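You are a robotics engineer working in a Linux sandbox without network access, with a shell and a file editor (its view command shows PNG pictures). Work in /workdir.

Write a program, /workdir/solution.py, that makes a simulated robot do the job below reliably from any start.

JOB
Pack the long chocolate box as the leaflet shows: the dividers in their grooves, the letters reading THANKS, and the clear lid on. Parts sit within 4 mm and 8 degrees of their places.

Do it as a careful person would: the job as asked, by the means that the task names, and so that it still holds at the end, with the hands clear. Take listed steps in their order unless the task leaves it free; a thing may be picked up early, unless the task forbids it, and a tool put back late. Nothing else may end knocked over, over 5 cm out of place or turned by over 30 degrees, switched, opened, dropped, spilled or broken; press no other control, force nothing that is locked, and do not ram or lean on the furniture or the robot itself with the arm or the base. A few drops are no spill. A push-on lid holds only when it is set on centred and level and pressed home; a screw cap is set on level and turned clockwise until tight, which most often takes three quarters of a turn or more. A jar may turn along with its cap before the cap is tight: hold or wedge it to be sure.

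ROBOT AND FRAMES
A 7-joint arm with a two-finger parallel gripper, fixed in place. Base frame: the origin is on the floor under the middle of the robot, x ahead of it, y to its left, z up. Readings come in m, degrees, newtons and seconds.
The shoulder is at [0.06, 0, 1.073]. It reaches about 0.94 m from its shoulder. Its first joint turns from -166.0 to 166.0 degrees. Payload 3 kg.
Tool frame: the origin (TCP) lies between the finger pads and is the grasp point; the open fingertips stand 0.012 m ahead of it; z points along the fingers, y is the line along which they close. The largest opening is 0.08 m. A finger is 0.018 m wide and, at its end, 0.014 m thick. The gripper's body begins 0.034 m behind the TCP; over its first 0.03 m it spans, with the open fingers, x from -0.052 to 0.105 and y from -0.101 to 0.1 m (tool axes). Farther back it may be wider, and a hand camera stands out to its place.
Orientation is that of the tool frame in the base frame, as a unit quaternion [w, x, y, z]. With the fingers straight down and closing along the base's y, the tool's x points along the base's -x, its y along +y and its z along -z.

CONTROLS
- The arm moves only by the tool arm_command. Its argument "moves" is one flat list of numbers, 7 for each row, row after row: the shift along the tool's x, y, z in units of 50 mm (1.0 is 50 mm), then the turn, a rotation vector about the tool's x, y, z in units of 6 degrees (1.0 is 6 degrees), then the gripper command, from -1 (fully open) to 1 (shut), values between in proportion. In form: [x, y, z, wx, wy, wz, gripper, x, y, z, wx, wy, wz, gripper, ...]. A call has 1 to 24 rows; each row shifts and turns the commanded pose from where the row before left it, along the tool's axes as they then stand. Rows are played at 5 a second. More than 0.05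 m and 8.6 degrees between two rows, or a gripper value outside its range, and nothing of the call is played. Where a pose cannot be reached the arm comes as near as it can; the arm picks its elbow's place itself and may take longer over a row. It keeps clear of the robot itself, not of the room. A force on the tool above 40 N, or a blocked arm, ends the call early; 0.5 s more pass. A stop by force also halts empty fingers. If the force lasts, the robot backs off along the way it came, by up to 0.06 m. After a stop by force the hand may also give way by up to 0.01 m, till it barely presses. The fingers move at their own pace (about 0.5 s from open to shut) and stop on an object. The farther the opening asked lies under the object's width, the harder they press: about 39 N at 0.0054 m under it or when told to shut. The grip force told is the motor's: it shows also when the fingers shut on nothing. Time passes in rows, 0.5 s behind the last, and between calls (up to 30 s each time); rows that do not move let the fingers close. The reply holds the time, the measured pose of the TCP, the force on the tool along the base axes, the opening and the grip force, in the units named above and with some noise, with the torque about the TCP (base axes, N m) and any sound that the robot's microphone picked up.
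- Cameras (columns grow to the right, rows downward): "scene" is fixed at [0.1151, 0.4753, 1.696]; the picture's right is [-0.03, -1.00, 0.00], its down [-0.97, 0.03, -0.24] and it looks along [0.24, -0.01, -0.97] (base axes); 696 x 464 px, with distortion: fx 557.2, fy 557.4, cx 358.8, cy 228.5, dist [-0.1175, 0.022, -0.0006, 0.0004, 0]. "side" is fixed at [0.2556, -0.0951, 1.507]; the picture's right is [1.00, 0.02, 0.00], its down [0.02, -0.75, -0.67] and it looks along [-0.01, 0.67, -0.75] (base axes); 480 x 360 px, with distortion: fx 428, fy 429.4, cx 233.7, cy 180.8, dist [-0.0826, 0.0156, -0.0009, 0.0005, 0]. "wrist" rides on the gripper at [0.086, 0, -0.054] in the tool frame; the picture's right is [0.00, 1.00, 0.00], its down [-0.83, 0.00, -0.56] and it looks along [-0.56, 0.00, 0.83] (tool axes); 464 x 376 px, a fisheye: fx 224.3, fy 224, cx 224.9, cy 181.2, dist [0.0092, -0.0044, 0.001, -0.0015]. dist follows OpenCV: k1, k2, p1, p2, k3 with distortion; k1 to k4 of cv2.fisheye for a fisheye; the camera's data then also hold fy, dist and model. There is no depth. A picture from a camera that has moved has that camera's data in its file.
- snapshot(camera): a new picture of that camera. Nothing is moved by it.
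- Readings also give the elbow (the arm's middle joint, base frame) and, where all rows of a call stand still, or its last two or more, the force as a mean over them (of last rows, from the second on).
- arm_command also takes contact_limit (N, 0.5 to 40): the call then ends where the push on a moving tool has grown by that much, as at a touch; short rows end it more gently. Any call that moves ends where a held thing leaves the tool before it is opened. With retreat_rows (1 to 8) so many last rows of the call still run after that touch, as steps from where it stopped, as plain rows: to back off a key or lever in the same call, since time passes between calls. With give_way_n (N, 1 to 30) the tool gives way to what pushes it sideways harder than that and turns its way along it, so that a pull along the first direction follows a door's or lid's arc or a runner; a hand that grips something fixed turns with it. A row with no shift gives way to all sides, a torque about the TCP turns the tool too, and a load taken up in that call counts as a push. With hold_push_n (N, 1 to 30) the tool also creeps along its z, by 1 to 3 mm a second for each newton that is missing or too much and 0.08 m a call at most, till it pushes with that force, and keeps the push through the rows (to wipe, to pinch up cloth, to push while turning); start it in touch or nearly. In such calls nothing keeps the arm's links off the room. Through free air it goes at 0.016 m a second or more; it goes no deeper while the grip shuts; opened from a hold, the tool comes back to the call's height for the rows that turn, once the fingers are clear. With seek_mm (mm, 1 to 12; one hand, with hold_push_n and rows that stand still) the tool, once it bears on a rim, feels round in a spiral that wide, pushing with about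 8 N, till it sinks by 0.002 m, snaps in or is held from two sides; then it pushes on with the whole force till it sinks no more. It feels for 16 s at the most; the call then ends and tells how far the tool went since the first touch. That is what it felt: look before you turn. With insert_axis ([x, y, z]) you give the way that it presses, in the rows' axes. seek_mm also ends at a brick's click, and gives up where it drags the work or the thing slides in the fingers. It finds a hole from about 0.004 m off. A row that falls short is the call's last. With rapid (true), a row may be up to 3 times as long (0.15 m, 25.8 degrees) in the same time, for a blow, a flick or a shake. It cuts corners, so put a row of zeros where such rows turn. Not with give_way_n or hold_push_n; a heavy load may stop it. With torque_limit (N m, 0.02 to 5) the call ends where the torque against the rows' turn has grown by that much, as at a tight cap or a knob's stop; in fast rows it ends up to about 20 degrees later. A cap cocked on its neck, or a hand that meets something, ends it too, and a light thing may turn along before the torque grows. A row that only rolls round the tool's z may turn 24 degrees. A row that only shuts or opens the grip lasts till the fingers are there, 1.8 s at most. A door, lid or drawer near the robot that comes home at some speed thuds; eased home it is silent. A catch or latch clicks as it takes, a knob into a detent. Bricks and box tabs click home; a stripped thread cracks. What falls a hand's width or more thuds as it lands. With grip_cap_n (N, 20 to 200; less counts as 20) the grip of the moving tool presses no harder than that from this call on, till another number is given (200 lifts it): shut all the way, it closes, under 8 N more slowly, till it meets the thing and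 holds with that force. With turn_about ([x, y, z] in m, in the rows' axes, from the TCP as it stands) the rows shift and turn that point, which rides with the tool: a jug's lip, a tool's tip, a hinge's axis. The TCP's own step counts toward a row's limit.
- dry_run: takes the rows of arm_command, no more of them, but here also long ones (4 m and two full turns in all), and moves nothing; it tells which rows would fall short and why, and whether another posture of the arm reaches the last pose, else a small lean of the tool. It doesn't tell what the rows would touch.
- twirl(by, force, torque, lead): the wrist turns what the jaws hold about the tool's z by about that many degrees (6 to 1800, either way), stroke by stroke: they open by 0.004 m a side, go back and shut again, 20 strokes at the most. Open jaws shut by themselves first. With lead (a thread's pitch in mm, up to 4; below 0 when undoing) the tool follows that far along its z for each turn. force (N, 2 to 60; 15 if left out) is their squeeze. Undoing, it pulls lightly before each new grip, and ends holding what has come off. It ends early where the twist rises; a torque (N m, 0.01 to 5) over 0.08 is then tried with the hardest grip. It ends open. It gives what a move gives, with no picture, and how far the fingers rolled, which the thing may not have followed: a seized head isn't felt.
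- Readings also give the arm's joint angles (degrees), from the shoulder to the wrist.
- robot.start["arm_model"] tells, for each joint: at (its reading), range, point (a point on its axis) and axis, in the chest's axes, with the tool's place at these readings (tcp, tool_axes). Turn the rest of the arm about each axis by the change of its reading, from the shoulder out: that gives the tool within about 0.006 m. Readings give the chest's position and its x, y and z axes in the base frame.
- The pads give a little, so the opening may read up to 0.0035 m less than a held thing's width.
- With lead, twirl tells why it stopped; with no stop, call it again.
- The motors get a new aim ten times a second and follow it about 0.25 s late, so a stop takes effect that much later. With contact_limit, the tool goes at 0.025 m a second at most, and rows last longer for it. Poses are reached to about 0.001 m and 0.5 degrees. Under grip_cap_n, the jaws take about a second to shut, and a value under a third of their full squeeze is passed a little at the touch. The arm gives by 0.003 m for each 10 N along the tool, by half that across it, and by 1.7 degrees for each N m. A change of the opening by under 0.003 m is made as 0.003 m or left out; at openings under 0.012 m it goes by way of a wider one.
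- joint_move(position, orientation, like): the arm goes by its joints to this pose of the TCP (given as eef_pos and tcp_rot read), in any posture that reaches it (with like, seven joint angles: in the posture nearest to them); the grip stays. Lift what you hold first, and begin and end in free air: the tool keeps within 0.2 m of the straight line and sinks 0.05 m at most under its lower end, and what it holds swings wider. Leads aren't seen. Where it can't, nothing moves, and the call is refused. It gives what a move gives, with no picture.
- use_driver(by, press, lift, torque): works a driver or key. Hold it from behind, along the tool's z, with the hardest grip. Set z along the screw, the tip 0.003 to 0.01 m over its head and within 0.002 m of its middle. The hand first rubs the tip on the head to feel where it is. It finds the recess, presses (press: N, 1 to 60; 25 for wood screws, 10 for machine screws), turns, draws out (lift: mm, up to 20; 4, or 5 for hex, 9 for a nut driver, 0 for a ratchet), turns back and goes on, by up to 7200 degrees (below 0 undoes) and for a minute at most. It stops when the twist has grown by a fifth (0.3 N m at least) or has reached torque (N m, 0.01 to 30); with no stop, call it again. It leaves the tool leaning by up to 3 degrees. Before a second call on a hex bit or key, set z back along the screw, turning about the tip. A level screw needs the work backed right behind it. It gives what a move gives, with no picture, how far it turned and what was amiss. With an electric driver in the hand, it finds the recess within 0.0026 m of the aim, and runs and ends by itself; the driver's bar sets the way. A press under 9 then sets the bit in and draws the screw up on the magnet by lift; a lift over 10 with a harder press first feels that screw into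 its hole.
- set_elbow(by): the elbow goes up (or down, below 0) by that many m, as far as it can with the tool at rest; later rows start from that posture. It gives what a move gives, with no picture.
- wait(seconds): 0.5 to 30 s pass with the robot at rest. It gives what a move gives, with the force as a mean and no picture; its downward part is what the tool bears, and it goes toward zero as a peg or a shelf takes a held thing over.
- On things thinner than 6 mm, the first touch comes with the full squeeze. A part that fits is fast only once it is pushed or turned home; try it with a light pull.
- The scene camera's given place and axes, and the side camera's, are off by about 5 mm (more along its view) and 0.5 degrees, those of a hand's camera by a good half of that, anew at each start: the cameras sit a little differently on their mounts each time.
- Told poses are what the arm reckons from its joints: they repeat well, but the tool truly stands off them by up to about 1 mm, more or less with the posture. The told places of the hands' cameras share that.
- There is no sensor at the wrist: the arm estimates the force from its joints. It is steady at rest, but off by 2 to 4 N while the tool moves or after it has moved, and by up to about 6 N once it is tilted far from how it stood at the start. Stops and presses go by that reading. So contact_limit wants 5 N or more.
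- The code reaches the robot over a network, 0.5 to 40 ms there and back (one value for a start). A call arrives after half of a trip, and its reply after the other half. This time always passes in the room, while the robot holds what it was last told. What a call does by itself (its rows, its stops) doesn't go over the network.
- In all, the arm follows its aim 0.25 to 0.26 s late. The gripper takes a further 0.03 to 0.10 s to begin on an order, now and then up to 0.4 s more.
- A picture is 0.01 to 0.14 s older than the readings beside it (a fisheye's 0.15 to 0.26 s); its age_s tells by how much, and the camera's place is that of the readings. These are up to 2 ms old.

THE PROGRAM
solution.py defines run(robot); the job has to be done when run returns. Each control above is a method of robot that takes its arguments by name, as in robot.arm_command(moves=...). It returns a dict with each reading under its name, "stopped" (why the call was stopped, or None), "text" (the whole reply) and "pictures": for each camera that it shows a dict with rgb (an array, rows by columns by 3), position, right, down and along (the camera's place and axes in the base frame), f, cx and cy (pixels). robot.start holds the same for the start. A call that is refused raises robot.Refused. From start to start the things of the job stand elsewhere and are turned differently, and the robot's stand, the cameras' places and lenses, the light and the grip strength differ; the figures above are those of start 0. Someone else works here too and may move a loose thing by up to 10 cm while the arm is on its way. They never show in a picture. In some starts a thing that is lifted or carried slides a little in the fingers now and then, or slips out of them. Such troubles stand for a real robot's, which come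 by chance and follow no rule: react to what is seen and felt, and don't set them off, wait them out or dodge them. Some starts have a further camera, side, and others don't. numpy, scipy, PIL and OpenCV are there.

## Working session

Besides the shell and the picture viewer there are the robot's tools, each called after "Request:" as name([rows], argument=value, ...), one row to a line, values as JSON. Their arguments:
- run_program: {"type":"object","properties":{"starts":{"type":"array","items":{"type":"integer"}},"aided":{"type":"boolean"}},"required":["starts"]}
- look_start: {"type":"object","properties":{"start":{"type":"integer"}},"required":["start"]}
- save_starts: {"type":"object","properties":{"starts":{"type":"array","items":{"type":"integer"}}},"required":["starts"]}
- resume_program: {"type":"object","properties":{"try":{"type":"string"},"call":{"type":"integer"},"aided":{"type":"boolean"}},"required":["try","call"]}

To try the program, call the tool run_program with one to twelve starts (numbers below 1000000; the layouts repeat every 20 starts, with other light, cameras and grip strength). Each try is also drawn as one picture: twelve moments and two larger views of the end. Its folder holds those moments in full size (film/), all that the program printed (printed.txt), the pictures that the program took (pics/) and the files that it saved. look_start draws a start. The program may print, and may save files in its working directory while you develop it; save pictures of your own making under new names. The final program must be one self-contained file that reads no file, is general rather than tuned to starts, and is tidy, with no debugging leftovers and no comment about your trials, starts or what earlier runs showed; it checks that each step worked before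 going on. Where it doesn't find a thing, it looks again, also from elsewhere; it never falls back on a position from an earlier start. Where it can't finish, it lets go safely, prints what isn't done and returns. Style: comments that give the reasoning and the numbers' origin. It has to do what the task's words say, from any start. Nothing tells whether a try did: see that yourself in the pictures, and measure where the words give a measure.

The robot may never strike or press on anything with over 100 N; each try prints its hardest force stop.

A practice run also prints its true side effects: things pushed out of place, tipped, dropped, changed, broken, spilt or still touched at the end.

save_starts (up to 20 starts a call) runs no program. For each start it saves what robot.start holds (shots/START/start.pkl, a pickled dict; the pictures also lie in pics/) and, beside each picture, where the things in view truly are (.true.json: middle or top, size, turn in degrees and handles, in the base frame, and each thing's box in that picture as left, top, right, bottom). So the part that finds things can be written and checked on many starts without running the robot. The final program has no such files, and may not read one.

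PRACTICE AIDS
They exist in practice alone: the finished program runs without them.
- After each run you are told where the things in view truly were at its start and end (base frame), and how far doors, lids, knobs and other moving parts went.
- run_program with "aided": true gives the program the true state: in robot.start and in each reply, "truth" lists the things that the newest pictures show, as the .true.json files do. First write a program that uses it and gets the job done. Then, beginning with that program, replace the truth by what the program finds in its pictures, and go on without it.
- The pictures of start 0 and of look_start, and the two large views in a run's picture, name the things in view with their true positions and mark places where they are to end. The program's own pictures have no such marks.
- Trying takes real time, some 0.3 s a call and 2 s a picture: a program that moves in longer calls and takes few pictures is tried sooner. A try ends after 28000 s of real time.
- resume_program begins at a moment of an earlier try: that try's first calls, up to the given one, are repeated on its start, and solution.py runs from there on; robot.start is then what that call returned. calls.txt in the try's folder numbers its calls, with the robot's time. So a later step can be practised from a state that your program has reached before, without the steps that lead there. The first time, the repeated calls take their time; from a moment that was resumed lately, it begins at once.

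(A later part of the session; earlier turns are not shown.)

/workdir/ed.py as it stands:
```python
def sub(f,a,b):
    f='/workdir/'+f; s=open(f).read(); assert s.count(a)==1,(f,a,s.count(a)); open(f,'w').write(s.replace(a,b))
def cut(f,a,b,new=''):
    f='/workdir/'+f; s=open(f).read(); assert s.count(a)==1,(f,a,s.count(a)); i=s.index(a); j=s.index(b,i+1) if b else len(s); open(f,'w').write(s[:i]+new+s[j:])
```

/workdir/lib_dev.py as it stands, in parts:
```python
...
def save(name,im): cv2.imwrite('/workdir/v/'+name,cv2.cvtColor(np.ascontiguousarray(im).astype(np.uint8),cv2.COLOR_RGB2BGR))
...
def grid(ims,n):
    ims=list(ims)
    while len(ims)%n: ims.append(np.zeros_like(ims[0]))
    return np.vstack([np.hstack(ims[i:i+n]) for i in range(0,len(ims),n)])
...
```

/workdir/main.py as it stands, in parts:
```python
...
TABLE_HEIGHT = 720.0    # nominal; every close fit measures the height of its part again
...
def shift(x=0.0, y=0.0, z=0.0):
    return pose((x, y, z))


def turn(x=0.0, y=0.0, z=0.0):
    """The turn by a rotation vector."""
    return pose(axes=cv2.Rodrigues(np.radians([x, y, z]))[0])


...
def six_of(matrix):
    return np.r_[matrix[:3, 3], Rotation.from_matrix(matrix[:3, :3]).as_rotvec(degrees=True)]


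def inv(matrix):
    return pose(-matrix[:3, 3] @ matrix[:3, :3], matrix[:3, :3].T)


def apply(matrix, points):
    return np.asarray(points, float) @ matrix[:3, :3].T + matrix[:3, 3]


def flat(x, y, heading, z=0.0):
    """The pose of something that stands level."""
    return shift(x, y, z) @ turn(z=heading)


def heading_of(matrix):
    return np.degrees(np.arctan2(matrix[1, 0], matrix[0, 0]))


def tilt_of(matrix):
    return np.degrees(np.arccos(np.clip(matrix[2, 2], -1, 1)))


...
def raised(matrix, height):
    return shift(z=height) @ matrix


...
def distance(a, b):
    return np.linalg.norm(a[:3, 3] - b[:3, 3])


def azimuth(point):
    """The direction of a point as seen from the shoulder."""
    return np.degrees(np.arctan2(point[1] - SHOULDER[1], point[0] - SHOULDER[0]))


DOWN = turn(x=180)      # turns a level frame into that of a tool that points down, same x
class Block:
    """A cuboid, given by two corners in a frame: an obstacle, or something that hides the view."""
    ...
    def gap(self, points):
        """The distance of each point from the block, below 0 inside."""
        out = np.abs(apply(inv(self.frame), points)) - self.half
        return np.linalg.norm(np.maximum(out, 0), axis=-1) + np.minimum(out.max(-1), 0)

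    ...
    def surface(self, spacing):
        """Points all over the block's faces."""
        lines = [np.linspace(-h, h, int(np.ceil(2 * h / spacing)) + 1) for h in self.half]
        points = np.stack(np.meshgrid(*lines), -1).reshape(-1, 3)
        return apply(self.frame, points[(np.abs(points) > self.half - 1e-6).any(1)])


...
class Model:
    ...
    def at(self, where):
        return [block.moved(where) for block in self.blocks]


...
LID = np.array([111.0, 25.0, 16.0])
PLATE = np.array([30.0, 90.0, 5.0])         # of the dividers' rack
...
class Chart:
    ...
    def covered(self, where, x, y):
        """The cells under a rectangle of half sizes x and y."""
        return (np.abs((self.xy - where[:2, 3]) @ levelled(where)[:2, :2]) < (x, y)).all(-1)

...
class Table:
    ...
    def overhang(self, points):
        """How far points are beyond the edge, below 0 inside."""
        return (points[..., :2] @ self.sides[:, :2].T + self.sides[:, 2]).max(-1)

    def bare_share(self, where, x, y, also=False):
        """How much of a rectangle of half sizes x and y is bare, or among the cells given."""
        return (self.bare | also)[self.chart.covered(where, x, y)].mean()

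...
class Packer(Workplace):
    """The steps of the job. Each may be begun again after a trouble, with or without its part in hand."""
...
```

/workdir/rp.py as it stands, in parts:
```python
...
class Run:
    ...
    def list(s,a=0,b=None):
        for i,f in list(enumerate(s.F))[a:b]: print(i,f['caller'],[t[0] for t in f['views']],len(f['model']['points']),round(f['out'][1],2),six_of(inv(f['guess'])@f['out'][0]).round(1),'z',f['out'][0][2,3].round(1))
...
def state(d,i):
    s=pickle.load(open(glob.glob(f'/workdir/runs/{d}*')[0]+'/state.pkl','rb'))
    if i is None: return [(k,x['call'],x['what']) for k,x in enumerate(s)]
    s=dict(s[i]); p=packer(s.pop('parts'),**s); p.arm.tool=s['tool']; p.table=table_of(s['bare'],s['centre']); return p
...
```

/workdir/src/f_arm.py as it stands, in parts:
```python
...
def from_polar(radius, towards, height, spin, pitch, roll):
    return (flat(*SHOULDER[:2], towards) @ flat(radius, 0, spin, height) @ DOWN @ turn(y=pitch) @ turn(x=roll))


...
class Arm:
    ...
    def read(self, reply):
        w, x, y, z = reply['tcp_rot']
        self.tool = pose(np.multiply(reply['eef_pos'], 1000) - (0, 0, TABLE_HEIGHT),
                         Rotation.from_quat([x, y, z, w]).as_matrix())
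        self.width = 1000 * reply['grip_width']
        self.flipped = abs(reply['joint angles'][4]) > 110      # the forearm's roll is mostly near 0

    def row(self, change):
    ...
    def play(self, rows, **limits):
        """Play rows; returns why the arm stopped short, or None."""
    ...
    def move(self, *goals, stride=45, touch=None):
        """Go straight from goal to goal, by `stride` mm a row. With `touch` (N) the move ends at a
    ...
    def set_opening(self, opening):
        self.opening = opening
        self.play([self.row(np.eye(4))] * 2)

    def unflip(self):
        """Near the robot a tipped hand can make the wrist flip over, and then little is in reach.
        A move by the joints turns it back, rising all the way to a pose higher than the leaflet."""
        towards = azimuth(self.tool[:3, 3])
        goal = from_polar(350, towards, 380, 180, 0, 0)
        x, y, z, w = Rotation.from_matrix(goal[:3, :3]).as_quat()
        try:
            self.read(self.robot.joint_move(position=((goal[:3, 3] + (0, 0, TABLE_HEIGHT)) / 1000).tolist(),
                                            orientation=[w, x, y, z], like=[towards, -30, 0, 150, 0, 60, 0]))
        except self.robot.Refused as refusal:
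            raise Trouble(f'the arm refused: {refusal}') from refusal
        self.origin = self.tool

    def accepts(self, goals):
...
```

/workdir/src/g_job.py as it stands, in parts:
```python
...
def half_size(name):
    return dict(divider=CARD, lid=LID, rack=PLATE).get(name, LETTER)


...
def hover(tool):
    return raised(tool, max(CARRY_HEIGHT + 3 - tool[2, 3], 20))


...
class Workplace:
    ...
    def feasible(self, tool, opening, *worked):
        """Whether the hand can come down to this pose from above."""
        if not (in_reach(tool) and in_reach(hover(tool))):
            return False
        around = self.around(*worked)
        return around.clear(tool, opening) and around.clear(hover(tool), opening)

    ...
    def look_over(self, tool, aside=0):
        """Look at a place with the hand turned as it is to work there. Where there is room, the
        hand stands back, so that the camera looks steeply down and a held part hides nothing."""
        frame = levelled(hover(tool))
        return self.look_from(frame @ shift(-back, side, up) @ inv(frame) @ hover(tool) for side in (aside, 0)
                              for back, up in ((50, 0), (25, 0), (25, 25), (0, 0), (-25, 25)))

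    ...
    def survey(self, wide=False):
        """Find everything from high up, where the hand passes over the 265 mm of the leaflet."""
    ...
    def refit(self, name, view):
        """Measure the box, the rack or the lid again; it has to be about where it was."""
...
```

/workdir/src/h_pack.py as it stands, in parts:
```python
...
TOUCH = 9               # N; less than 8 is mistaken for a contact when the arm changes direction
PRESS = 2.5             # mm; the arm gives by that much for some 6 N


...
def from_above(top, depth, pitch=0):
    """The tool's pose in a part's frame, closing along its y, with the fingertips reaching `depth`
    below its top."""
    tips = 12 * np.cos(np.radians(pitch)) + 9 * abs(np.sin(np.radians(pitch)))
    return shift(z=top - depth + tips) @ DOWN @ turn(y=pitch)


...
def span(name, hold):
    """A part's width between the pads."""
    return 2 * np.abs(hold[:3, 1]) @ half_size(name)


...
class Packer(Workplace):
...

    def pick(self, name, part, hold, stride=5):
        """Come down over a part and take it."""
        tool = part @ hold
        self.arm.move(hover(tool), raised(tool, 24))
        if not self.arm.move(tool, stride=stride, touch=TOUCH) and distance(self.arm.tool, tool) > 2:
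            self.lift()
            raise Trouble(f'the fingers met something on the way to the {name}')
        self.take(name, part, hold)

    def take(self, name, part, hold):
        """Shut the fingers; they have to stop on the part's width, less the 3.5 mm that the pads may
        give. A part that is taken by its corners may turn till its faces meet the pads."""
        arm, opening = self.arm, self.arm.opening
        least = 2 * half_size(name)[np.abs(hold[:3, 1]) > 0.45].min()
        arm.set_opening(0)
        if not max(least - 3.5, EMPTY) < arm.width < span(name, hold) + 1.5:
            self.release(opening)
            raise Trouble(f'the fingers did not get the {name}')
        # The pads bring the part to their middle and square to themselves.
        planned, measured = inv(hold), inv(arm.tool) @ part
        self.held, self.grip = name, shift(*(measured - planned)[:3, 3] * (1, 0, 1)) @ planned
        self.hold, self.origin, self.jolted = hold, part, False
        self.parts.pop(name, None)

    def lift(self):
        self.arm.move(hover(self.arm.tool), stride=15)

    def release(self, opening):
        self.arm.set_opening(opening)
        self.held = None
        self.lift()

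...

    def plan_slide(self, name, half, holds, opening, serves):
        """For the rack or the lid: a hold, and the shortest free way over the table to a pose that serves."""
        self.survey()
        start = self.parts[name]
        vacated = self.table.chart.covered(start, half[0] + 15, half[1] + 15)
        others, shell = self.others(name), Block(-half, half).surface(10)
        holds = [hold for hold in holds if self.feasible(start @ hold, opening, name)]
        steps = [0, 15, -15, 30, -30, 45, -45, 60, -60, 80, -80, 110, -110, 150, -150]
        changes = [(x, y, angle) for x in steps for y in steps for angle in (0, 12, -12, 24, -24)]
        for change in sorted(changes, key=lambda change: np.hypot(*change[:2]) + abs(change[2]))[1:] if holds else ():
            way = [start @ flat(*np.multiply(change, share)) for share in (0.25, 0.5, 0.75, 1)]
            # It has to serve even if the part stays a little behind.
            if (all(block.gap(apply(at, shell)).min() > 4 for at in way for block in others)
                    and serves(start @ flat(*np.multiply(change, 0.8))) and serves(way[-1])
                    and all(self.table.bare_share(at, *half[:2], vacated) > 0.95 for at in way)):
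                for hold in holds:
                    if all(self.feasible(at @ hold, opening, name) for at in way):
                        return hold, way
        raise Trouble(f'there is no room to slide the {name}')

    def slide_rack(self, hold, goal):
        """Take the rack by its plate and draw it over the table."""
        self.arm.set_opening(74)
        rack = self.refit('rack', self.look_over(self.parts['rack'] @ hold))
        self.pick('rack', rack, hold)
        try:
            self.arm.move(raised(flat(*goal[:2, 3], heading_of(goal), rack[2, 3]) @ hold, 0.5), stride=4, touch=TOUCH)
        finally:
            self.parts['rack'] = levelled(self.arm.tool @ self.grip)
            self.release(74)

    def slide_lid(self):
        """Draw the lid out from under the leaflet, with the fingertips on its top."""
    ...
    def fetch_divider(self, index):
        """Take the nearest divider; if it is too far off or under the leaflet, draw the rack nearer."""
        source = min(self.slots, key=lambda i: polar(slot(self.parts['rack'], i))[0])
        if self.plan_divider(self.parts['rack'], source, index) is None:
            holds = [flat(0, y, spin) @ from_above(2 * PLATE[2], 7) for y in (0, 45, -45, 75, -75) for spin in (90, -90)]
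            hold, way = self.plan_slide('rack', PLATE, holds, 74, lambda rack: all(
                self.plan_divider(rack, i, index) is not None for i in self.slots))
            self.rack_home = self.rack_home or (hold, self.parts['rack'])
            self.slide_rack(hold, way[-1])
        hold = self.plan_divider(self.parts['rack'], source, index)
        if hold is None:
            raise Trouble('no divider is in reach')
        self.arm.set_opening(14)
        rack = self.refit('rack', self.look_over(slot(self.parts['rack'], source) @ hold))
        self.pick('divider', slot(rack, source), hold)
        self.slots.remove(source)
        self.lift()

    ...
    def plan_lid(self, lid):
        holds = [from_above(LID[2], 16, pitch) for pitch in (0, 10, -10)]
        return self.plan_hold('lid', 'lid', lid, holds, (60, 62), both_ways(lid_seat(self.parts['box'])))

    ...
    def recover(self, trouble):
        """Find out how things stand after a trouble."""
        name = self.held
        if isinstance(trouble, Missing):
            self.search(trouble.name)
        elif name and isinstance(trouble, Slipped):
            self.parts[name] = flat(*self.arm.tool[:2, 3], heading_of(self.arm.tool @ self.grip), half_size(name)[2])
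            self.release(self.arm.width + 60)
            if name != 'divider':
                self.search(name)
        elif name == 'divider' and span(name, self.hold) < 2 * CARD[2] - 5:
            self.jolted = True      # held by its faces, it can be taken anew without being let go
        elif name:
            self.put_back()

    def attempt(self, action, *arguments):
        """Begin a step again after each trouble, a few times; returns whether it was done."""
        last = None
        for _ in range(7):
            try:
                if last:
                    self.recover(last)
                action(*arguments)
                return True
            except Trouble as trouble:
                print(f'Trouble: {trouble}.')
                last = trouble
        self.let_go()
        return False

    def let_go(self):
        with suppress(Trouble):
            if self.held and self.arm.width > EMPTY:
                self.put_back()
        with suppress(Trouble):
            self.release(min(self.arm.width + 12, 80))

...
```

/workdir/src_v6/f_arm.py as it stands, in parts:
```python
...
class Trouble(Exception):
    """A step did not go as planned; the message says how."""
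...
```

```bash
cd /workdir && cp -r src src_v7 && grep -n -A14 "def slide_lid" src_v6/h_pack.py; ls dev; cat build.py; cat src/c_parts.py | sed -n 1,130p
```

```text
286:    def slide_lid(self):
287-        """Draw the lid out from under the leaflet, with the fingertips on its top."""
288-        presses = [turn(z=spin) @ from_above(LID[2], PRESS, pitch) for pitch in (0, -8) for spin in (90, -90)]
289-        press, way = self.plan_slide('lid', LID, presses, 50, lambda lid: self.plan_lid(lid) is not None)
290-        self.arm.set_opening(50)
291-        lid = self.refit('lid', self.look_over(self.parts['lid'] @ press))
292-        self.arm.move(hover(lid @ press), raised(lid @ press, 10))
293-        self.arm.move(*(flat(*at[:2, 3], heading_of(at), lid[2, 3]) @ press for at in (lid, *way)), stride=4)
294-        self.parts['lid'] = way[-1]
295-        self.lift()
296-
297-    # -- dividers
298-
299-    def plan_divider(self, rack, source, index):
300-        places = both_ways(groove(self.parts['box'], index))
drops.py
exp.py
exp1.py
ins.py
ldrop.py
lean.py
log.py
lrec.py
pinch.py
posture.py
reach.py
rec.py
snap.py
step.py
import glob,sys
src=''.join(open(f).read() for f in sorted(glob.glob('/workdir/src/[a-y]_*.py')))
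open('/workdir/main.py','w').write(src.rstrip()+'\n')
extra=''.join('\n\n'+open(f'/workdir/dev/{n}.py').read() for n in sys.argv[1:])
if len(sys.argv)>1 or 'def run(' in src: open('/workdir/solution.py','w').write(src.rstrip()+'\n'+extra)

# ---------------------------------------------------------------------------------------- parts

WORD = 'THANKS'
PITCH = 35.5            # from groove to groove
FLOOR, RIM = 4.0, 18.0  # the box's floor and the top of its walls, over the table
BOARD = 8.0             # the thickness of the setting board
CARD = np.array([19.0, 1.0, 13.0])          # half sizes
LETTER = np.array([15.0, 15.0, 12.0])
LID = np.array([111.0, 25.0, 16.0])
PLATE = np.array([30.0, 90.0, 5.0])         # of the dividers' rack


def box_model():
    """A gold base, plum walls, and cream liners with the grooves between them. x is the long way."""
    edges = (outline(108, 22, RIM, 'green', 1, (20, 8)) + outline(108, 22, FLOOR, 'yellow', 1, (20, 8))
             + body_edges((115.5, 29.5, 2), 0.2, (24, 10, 0), 'yellow', (0, 0, 2)))
    blocks = [centred(115.5, 29.5, 0, FLOOR)]
    for s in (1, -1):
        blocks += [Block((-108, s * 16.5, FLOOR), (108, s * 22, RIM)),
                   Block((s * 105.5, -22, FLOOR), (s * 108, 22, RIM))]
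        edges.append(((s * 105.5, -14, FLOOR), (s * 105.5, 14, FLOOR), 6, (-s, 0, 0), 'yellow'))
        for cell in range(6):
            a, b = (cell - 3) * PITCH + 2, (cell - 2) * PITCH - 2
            edges += [((a + 2, s * 19.5, RIM), (b - 2, s * 19.5, RIM), 4, (0, -s, 0), 'light'),
                      ((a + 2, s * 16.5, RIM), (b - 2, s * 16.5, RIM), 4, (0, s, 0), 'blue')]
            if cell > 0:
                edges += [((x, s * 17.2, RIM), (x, s * 18.8, RIM), 2, (way, 0, 0), 'blue')
                          for x, way in ((a, 1), (a - 4, -1))]
    return Model(edges, blocks)


def rack_model():
    """A wooden plate with five slot frames, 36 mm apart along y."""
    edges = body_edges(PLATE, 0.3, (14, 24, 0), 'warm', (0, 0, 5))
    return Model(edges, [centred(30, 90, 0, 10)] + [centred(21.2, 2.8, 10, 18, shift(y=36 * i))
                                                    for i in range(-2, 3)])


def lid_edges():
    """Of the clear lid only two gold lines on its top and the ribbon round its middle show."""
    x, y, z = LID
    lines, ribbon = [], []
    for s in (1, -1):
        ribbon.append(((s * 4, 4 - y, z), (s * 4, y - 4, z), 10, (-s, 0, 0), 'violet'))
        for t in (1, -1):
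            lines += [((t * 8, s * y, z), (t * (x - 3), s * y, z), 12, (0, -s, 0), 'yellow'),
                      ((t * 8, s * (y - 3), z), (t * (x - 3), s * (y - 3), z), 12, (0, s, 0), 'yellow'),
                      ((t * (x - 1), s * (y - 1.8), z), (t * (x - 1), s * (y - 1.2), z), 2, (-t, 0, 0), 'yellow')]
    return lines, ribbon


def held_card_model():
    """A held divider is seen edge on. Only its near end shows for sure, down to its rounded corner."""
    x, y, z = CARD
    edges = [((x - 0.5, -0.3, 0.5 - z), (x - 0.5, 0.3, 0.5 - z), 8, (0, 0, 1), 'gold')]
    return Model(edges + [((x, s * y, 2 - z), (x, s * y, 4), 6, (0, -s, 0), 'yellow') for s in (1, -1)])


def seated_card_model():
    """A divider in the box is gold on gold; only its ends, over the walls, stand out."""
    return Model([edge for s in (1, -1) for edge in body_edges((3, 1, 6), 0, (4, 3, 8), 'gold', (s * 16, 0, 7))
                  if all(normal[2] >= 0 and s * normal[0] >= 0 for normal in edge[-2:])])


LEAN = turn(x=-27)      # the leaflet leans back from its foot, which lies along x


def leaflet_model():
    corner = [apply(LEAN, [(s * 210, 0, 3), (s * 210, 0, 290)]) for s in (1, -1)]
    edges = [((-205, 0, 0), (205, 0, 0), 40, LEAN[:3, 2], 'light'),
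             (*corner[0], 25, (-1, 0, 0), 'light'), (*corner[1], 25, (1, 0, 0), 'light')]
    stand = [Block((-210, 0, 0), (210, 195, 3)), Block((-112, 100, 0), (112, 195, 190))]      # a sole and gussets
    return Model(edges, [Block((-210, 0, 0), (210, 3, 297), LEAN), *stand])


def s_curve():
    half = [(5.8, 6.6), (2.8, 8.9), (0, 9.3), (-4.2, 8.3), (-6.5, 4.7), (-4.7, 1.5), (0, 0)]
    return [half, [(-x, -y) for x, y in half]]


# The piped letters as strokes, 2.3 mm wide; x is the reader's right, y is up.
STROKES = dict(T=[[(-7, 9), (7, 9)], [(0, 9), (0, -9.5)]],
               H=[[(-7.1, 9), (-7.1, -9)], [(7.1, 9), (7.1, -9)], [(-7.1, 0), (7.1, 0)]],
               A=[[(-7.2, -9.3), (0, 8.7), (7.2, -9.3)], [(-4.5, -3.3), (4.5, -3.3)]],
               N=[[(-7.1, -9), (-7.1, 9), (7.1, -9), (7.1, 9)]],
               K=[[(-6.2, 9), (-6.2, -9)], [(-6, -1), (6.6, 9)], [(-1.8, 1.2), (7.2, -9.3)]],
               S=s_curve())
TWO_WAY = 'HNS'         # these read the same when turned half round


def segments_of(letter):
    return [(np.array(a), np.array(b)) for line in STROKES[letter] for a, b in zip(line, line[1:])]


def stroke_distance(letter, points):
    """How far points of the top face are from the middle of the nearest stroke."""
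    gaps = []
    for a, b in segments_of(letter):
        share = np.clip((points - a) @ (b - a) / ((b - a) @ (b - a)), 0, 1)
        gaps.append(np.linalg.norm(points - a - share[..., None] * (b - a), axis=-1))
    return np.min(gaps, 0)


BOX, RACK, LEAFLET = box_model(), rack_model(), leaflet_model()
LID_LINES, RIBBON = map(Model, lid_edges())
LID_MODEL = Model(sum(lid_edges(), []))
HELD_CARD, SEATED_CARD = held_card_model(), seated_card_model()


def fit_held_card(view, guess, sigma):
    """Like fit. An edge in the background could be taken for the card's corner, so its end is first
    followed down to where it stops being more yellow than what lies to both sides of it."""
    slides = np.outer(np.arange(-16, 16, 0.25), (1, 0, 0) if sigma[0] > sigma[2] else (0, 0, -1))
    lines = [slides + (CARD[0] - 0.5, y, 0.5 - CARD[2]) for y in (0, 2.5, -2.5)]
    middle, left, right = sample(view.channel('yellow'), view.project(apply(guess, lines)))
    ridge = middle - np.maximum(left, right)
    end = np.argmax(np.cumsum(ridge - max(np.percentile(ridge, 75) / 2, 6))[20:-20]) + 20
    card, beyond = slice(end - 20, end - 4), slice(end + 6, end + 20)
    if min(ridge[card].min(), middle[card].min() - middle[beyond].max()) < 8:
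        return guess, 0.0
    return fit(HELD_CARD, [view], guess @ shift(*slides[end]), sigma, reach=2)


def fit_lid(view, guess, sigma, blocks=()):
    """Like fit. The gold lines leave the lid's place along them open, so the ribbon has to show too."""
    where, _ = fit(LID_LINES, [view], guess, sigma, blocks, 20)
    where, ribbon = fit(RIBBON, [view], where, (8, 0, 0, 0, 0, 0), blocks, 40)
    where, share = fit(LID_MODEL, [view], where, np.minimum(sigma, (1, 0.5, 0.5, 0.2, 0.3, 0.3)), blocks, 3)
    return where, min(share, ribbon)
```

```bash
cd /workdir && cat > p1.py <<'EOF'
from ed import *
sub('src/f_arm.py',"""        self.opening = opening
        self.play(""","""        self.opening = min(opening, 80)
        self.play(""")
sub('src/f_arm.py',"""        self.flipped = abs(reply['joint angles'][4]) > 110      # the forearm's roll is mostly near 0
""","""        roll, bend = reply['joint angles'][4:6]
        self.flipped = abs(roll) > 110 and bend < -12       # the forearm rolled over, the wrist bent back
""")
sub('src/f_arm.py',"""        towards = azimuth(self.tool[:3, 3])
        goal = from_polar(350, towards, 380, 180, 0, 0)
        x, y, z, w = Rotation.from_matrix(goal[:3, :3]).as_quat()
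        try:
            self.read(self.robot.joint_move(position=((goal[:3, 3] + (0, 0, TABLE_HEIGHT)) / 1000).tolist(),
                                            orientation=[w, x, y, z], like=[towards, -30, 0, 150, 0, 60, 0]))
        except self.robot.Refused as refusal:
            raise Trouble(f'the arm refused: {refusal}') from refusal
        self.origin = self.tool
""","""        towards = azimuth(self.tool[:3, 3])
        for radius, height in product((350, 420), (380, 440)):
            goal = from_polar(radius, towards, height, 180, 0, 0)
            x, y, z, w = Rotation.from_matrix(goal[:3, :3]).as_quat()
            with suppress(self.robot.Refused):
                self.read(self.robot.joint_move(position=((goal[:3, 3] + (0, 0, TABLE_HEIGHT)) / 1000).tolist(),
                                                orientation=[w, x, y, z], like=[towards, -30, 0, 150, 0, 60, 0]))
                self.origin = self.tool
                return
""")
sub('src/h_pack.py',"self.release(self.arm.width + 60)","self.release(span(name, self.hold) + 12)")
sub('src/h_pack.py',"self.release(min(self.arm.width + 12, 80))","self.release(self.arm.width + 12)")
sub('src/h_pack.py',"for _ in range(7):","for _ in range(10):")
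sub('src/h_pack.py',"""PRESS = 2.5             # mm; the arm gives by that much for some 6 N
""","")
cut('src/h_pack.py',"    def plan_slide(","    def slide_rack(",'''    def plan_slide(self, name, lots, opening, serves):
        """For the rack or the lid: a hold from the first lot that has one, and the shortest free way
        over the table to a pose that serves."""
        self.survey()
        start, half = self.parts[name], half_size(name)
        vacated = self.table.chart.covered(start, half[0] + 15, half[1] + 15)
        others, shell = self.others(name), Block(-half, half).surface(10)
        lots = [[hold for hold in holds if self.feasible(start @ hold, opening, name)] for holds in lots]
        steps = [0, 15, -15, 30, -30, 45, -45, 60, -60, 80, -80, 110, -110, 150, -150]
        changes = sorted(product(steps, steps, (0, 12, -12, 24, -24)), key=lambda c: np.hypot(*c[:2]) + abs(c[2]))
        for holds, (x, y, angle) in product(lots, changes[1:]):
            # Fingers that stand beside a part can only push it ahead of them.
            holds = [hold for hold in holds
                     if abs(hold[1, 3]) < half[1] or -np.sign(hold[1, 3]) * y >= 2 * abs(x) + abs(angle)]
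            way = [start @ flat(share * x, share * y, share * angle) for share in (0.25, 0.5, 0.75, 1)]
            # It has to serve even if the part stays a little behind.
            if (holds and all(block.gap(apply(at, shell)).min() > 4 for at in way for block in others)
                    and serves(way[-2]) and serves(way[-1])
                    and all(self.table.bare_share(at, *half[:2], vacated) > 0.95 for at in way)):
                for hold in holds:
                    if all(self.feasible(at @ hold, opening, name) for at in way):
                        return hold, way
        raise Trouble(f'there is no room to slide the {name}')

''')
cut('src/h_pack.py',"    def slide_lid(","    # -- dividers",'''    def slide_lid(self):
        """Draw the lid away from the leaflet with the fingers behind its far side or, where there is
        no room for them, on its top. From 3 mm off they come 5 mm nearer: the arm gives by the rest."""
        sides = list(product((0, -10, -17), (90, -90)))
        behind = [turn(z=spin) @ shift(-LID[1] - 12) @ from_above(LID[2], 12, pitch) for pitch, spin in sides]
        on_top = [turn(z=spin) @ from_above(LID[2], -3, pitch) for pitch, spin in sides[:4]]
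        hold, way = self.plan_slide('lid', (behind, on_top), 50, lambda lid: self.plan_lid(lid) is not None)
        nearer = shift(y=-5 * np.sign(hold[1, 3])) if abs(hold[1, 3]) > LID[1] else shift(z=-5)
        self.arm.set_opening(50)
        lid = self.refit('lid', self.look_over(self.parts['lid'] @ hold))
        self.descend('lid', lid @ hold)
        way = [flat(*at[:2, 3], heading_of(at), lid[2, 3]) for at in way]
        self.arm.move(*(at @ nearer @ hold for at in (lid, *way)), way[-1] @ hold, stride=4)
        self.parts['lid'] = way[-1]
        self.lift()

''')
cut('src/h_pack.py',"    def pick(","    def take(",'''    def descend(self, name, tool, stride=5):
        self.arm.move(hover(tool), raised(tool, 24))
        if not self.arm.move(tool, stride=stride, touch=TOUCH) and distance(self.arm.tool, tool) > 2:
            self.lift()
            raise Trouble(f'the fingers met something on the way to the {name}')

    def pick(self, name, part, hold, stride=5):
        self.descend(name, part @ hold, stride)
        self.take(name, part, hold)

''')
sub('src/h_pack.py',"self.plan_slide('rack', PLATE, holds, 74,","self.plan_slide('rack', [holds], 74,")
EOF
python p1.py && python build.py log && cat tld.py | head -40; ls runs | tail -20
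```

```text
from ld_lib import *
import sys
ims=[]
for i,e in enumerate(D):
    L=e['letter']; p=packer(e['parts'],grooves=set(range(5)),slots=set())
    blocks=p.blocks('box','rack','leaflet')
    near=np.r_[e['c'][:2]+(4,-3),27]; S=[]
    for v in e['V']:
        v.be_picky(L); s=Silhouette(v,L,near,blocks)
        if s.found: S.append(s); near=s.at_height(27)
    out=f"{i} {L} {e['what']} tilt {e['t'].get('tilt')} found {len(S)}"
    if len(S)>1:
        for k in (len(S),):
            W,read,share=letter_pose(L,S[:k],near,blocks)
            out+=f" | {(W[:3,3]-e['c']).round()} {tilt_of(W):.0f} {read} {share:.2f}"
        p.free_spots=lambda n,near:[apply(p.parts['box'],(x,y,0))[:2] for x,y in ((0,-120),(0,120),(100,-120),(-100,-120))]
        p.parts=Parts({k:v for k,v in p.parts.items() if k not in WORD}); p.parts[L]=W
        try:
            h,dr=p.plan_shift(L,W); T=W@h; b=inv(p.parts[e['what']])@T
            out+=f" || aloft {p.aloft(W)} tips {apply(T,finger_points(30))[:,2].min():.0f} c {W[2,3]:.0f} top {np.abs(W[2,:3])@LETTER+W[2,3]:.0f} lean {tilt_of(T@DOWN):.0f} head {heading_of(b):.0f} span {span(L,h):.0f} ax {np.abs(h[:3,1]).round(2)} {len(dr)}"
        except Trouble as t: out+=str(t)
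        for v in e['V'][:2]:
            im=overlay(letter_model(L,read),v,W,blocks,2,size=(220,220)); cv2.putText(im,str(i),(3,14),0,.5,(255,255,255)); ims.append(im)
    ch=Chart(e['V'][:3],e['at']); pl=letter_patches(ch,L,ch.covered(p.parts['box'],122,38)|ch.covered(p.parts['rack'],38,98))
    print(out,[(x-e['c'][:2]).round() for x in pl])
save('a.png',grid(ims,8))
030_start137
030_start138
030_start139
031_start144
031_start146
031_start149
031_start156
032_start144
033_start200
033_start201
033_start202
033_start203
033_start204
033_start205
033_start206
033_start207
033_start208
033_start209
033_start210
033_start211
```

```bash
cd /workdir && cat > thook.py <<'EOF'
from rp import *
import time
Packer.survey=lambda s,wide=False:None
class Stop(Exception): pass
ps=Packer.plan_slide
def plan(s,*a):
    r=ps(s,*a); raise Stop(r)
Packer.plan_slide=plan
for st in range(200,212):
    d=f'033_start{st}'
    i=[k for k,c,w in state(d,None) if w[0]=='place_lid']
    if not i: continue
    p=state(d,i[0]); L=p.parts['lid']; rel=inv(p.parts['leaflet'])@L
    print(st,rel[:2,3].round(),round(heading_of(rel)),'direct' if p.plan_lid(L) is not None else '',end=' ')
    if p.plan_lid(L) is None:
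        t=time.time()
        try: p.slide_lid()
        except Stop as e:
            h,way=e.args[0]; print(h[:3,3].round(1),round(tilt_of(h@DOWN)),six_of(inv(L)@way[-1]).round()[[0,1,5]],round(time.time()-t,1),end='')
        except Trouble as e: print(e,end='')
    print()
EOF
python thook.py
```

```text
200 [ 34. -70.] 6  [-0. 37. 16.] 0 [ -0. -15.   0.] 0.3
201 [ -13. -265.] 0 direct 
202 [ 50. -51.] 6  [-0.  37.  18.1] 17 [  0. -45.   0.] 0.5
203 [-31. -56.] 3  [-0.  37.  17.4] 10 [  0. -30. -12.] 0.5
204 [-28. -64.] 2  [-0.  37.  17.4] 10 [ 15. -30.   0.] 0.5
205 [ -8. -70.] 3  [-0. 37. 16.] 0 [  0. -15.   0.] 0.3
206 [-29. -69.] 14  [-0.  37.  17.4] 10 [ -0. -15.   0.] 0.3
207 [-10. -58.] 1  [-0.  37.  17.4] 10 [  0. -30. -12.] 0.4
208 [ 32. -79.] 4 direct 
209 [ 46. -66.] 9  [ 0.  0. 31.] 0 [ 80. -30. -12.] 3.8
210 [-35. -94.] 8 direct 
211 [ 55. -70.] 2  [-0. 37. 16.] 0 [ -0. -15.   0.] 0.1
```

```bash
cd /workdir && cat runs/033_start209/printed.txt | head -30; python - <<'EOF'
from rp import *
d='033_start209'
print(state(d,None))
i=[k for k,c,w in state(d,None) if w[0]=='place_letter'][0]
p=state(d,i)
for k,v in p.parts.items(): print(k,v[:3,3].round(),round(heading_of(v)))
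print((inv(p.parts['leaflet'])@p.parts['T'])[:3,3])
print(p.table.overhang(p.parts['T'][:3,3]))
r=Run(d)
save('a.png',grid([r.P[k]['rgb'] for k in (1,2,3,29,30,31,32,33,34,35,36,37)],4))
EOF
cat src/e_letters.py
```

```text
Trouble: there is no way to take the T.
Trouble: there is no way to take the T.
Trouble: there is no way to take the T.
Trouble: there is no way to take the T.
Trouble: there is no way to take the T.
Trouble: the T is not to be seen.
The box is packed.
[(0, 0, ('survey',)), (1, 23, ('place_divider', 0)), (2, 48, ('place_divider', 1)), (3, 70, ('place_divider', 2)), (4, 92, ('place_divider', 3)), (5, 114, ('place_divider', 4)), (6, 136, ('place_letter', 'T')), (7, 299, ('place_letter', 'H')), (8, 328, ('place_letter', 'A')), (9, 379, ('place_letter', 'N')), (10, 408, ('place_letter', 'K')), (11, 437, ('place_letter', 'S')), (12, 466, ('place_lid',))]
leaflet [335. 705.   2.] -49
box [258. 561.   0.] -50
rack [ 83. 655.  -1.] -61
lid [314. 627.  16.] -40
T [444. 444.  15.] 0
H [151. 459.  15.] 0
A [484. 472.  15.] 0
N [276. 319.  15.] 0
K [231. 389.  15.] 0
S [444. 444.  15.] 0
[269.03885415 -86.47961994  12.89872712]
-149.54397068729446

# ------------------------------------------------------------------------ measuring a letter

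ROUNDING = 1.5          # of a letter's edges
PIPING = 12.4           # the height of the strokes over its middle
COMPASS = np.array([(np.cos(a), np.sin(a)) for a in np.radians(np.arange(0, 360, 11.25))])


class Silhouette:
    """A letter's outline in one view: how far it reaches in each direction of the COMPASS, on a
    plane through its rough place that faces the camera."""

    def __init__(self, view, letter, near, blocks):
        eye = view.camera[:3, 3]
        self.view, self.depth = view, np.linalg.norm(near - eye)
        ahead = (near - eye) / self.depth
        right = np.cross(view.camera[:3, 1], ahead)
        right /= np.linalg.norm(right)
        self.frame = pose(eye, np.column_stack([right, np.cross(ahead, right), ahead]))
        line = np.arange(-50, 50.1, 0.5)
        plane = np.stack(np.meshgrid(line, line), -1)
        points = apply(self.frame, np.dstack([plane, np.full(plane.shape[:2], self.depth)]))
        seen = view.sees(points, blocks)
        mask = (sample(letter_colour(view, letter, 14), view.project(points)) > 0.5) & seen
        mask = ndimage.binary_fill_holes(ndimage.binary_opening(mask, np.ones((3, 3))))
        labels, _ = ndimage.label(ndimage.binary_opening(mask, np.ones((7, 7))))
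        sizes = np.bincount(labels.ravel(), np.exp(-(plane ** 2).sum(-1) / 30 ** 2).ravel(), 2)
        patch = labels == sizes[1:].argmax() + 1
        patch = ndimage.binary_dilation(patch, iterations=3, mask=mask)
        self.found = 450 < patch.sum() * 0.25 < 2200        # mm^2; a face has 750 to 900
        if self.found:
            reaches = plane[patch] @ COMPASS.T
            self.reach = reaches.max(0) + 0.15
            # Where something covers the letter, the patch's border is not the letter's.
            self.sure = ndimage.binary_erosion(seen, iterations=3)[patch][reaches.argmax(0)]
            self.middle = apply(self.frame, (*2 * self.reach @ COMPASS / len(COMPASS), self.depth))

    def at_height(self, z):
        eye = self.frame[:3, 3]
        return eye + (self.middle - eye) * (z - eye[2]) / (self.middle[2] - eye[2])

    def misses(self, where):
        corners = apply(inv(self.frame) @ where, SIGNS * (LETTER - ROUNDING))
        reach = ((corners[:, :2] @ COMPASS.T + ROUNDING) * self.depth / corners[:, 2:]).max(0)
        return (reach - self.reach) * self.sure


def foot_of(where):
    """The height of a letter's lowest point."""
    return apply(where, SIGNS * (LETTER - ROUNDING))[:, 2].min() - ROUNDING


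def fit_silhouettes(silhouettes, guess):
    """The pose near a guess whose outlines suit best, after the cost of its misses."""
    def misses(x):
        where = shift(*x[:3]) @ guess @ turn(*x[3:])
        # It can't be sunk into the table, and lies more likely flat than aslant.
        rest = [2 * min(foot_of(where), 0), *(0.01 * x[3:5])]
        return np.concatenate([s.misses(where) for s in silhouettes] + [rest])
    best = least_squares(misses, np.zeros(6), loss='cauchy', f_scale=0.6, max_nfev=25)
    return best.cost, shift(*best.x[:3]) @ guess @ turn(*best.x[3:])


def facing(where, view):
    """The cosine between a frame's z axis and the way to the camera."""
    towards = view.camera[:3, 3] - apply(where, (0, 0, LETTER[2]))
    return towards @ where[:3, 2] / np.linalg.norm(towards)


def legibility(letter, where, view):
    """How well the top face, at this pose, correlates with the letter's strokes."""
    face = np.stack(np.meshgrid(*[np.arange(-12, 12.1, 0.75)] * 2), -1)
    points = apply(where, np.dstack([face, np.full(face.shape[:2], PIPING)]))
    seen = view.sees(points)
    if facing(where, view) < 0.25 or seen.mean() < 0.6:
        return 0.0
    ink = ramp(-stroke_distance(letter, face), -2.2, -0.6)[seen]
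    light = sample(view.channel('light'), view.project(points))[seen]
    # A bare face has next to no contrast; the added 4 grey levels keep its noise from correlating.
    return -np.mean((ink - ink.mean()) * (light - light.mean())) / (ink.std() * np.hypot(light.std(), 4))


def read_letter(letter, shapes, views):
    """Of the poses that have the outline of one of the shapes, the one that the strokes show, and
    whether they show at all. If not, they are taken to be on the face that was seen least."""
    options = [shape @ turn(x=flip) @ turn(z=spin) for shape in shapes for flip in (0, 180) for spin in (0, 90, 180, 270)]
    scores = [max(legibility(letter, option, view) for view in views) for option in options]
    if max(scores) > 0.45:
        return options[int(np.argmax(scores))], True
    return min(options[:8], key=lambda option: max(facing(option, view) for view in views)), False


def stroke_edges(letter):
    edges = []
    for a, b in segments_of(letter):
        across = np.array([a[1] - b[1], b[0] - a[0]]) / np.linalg.norm(b - a)
        for share in np.linspace(0, 1, int(np.linalg.norm(b - a) / 1.5) + 2)[1:-1]:
            for s in (1, -1):
                point = a + share * (b - a) + s * 1.15 * across
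                if stroke_distance(letter, point + s * across) > 1.9:
                    edges.append(((*point - 0.01 * (b - a), PIPING), (*point + 0.01 * (b - a), PIPING), 1,
                                  (*s * across, 0), 'light'))
    return edges


def letter_model(letter, strokes=True):
    edges = body_edges(LETTER, 0.3 * ROUNDING, (10, 10, 8), letter) + (stroke_edges(letter) if strokes else [])
    return Model(edges, [Block(2 - LETTER, LETTER - 2)])


def squared(where):
    """Tilts of a few degrees are errors of the fit: a part either rests on a face or is propped up."""
    up = np.abs(where[2, :3]).argmax()
    axis = where[:3, up] * np.sign(where[2, up])
    if axis[2] < np.cos(np.radians(6)):
        return where
    return pose(where[:3, 3], turn(*np.degrees(np.cross(axis, (0, 0, 1))))[:3, :3] @ where[:3, :3])


def grounded(where, foot):
    """A part that seems a little over or under the ground, or the setting board, rests on it."""
    return next((raised(where, ground - foot) for ground in (0, BOARD) if abs(foot - ground) < 3), where)


def letter_pose(letter, silhouettes, near, blocks):
    """A letter's pose from its outlines, whether its strokes were seen, and how well it all fits."""
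    views = [silhouette.view for silhouette in silhouettes]
    rough = min((fit_silhouettes(silhouettes, flat(*near[:2], spin, near[2])) for spin in (0, 22, 45, 67)),
                key=lambda result: result[0])[1]
    # It is nearly a cube, so any of its axes may be the short one.
    shapes = sorted((fit_silhouettes(silhouettes, rough @ axis) for axis in (turn(), turn(x=90), turn(y=90))),
                    key=lambda result: result[0])
    where, read = read_letter(letter, [shape for _, shape in shapes], views)
    where, share = fit(letter_model(letter, read), views, where, (2, 2, 2, 8, 8, 3), blocks, 6)
    where = squared(where)
    return grounded(where, foot_of(where)), read, share
```

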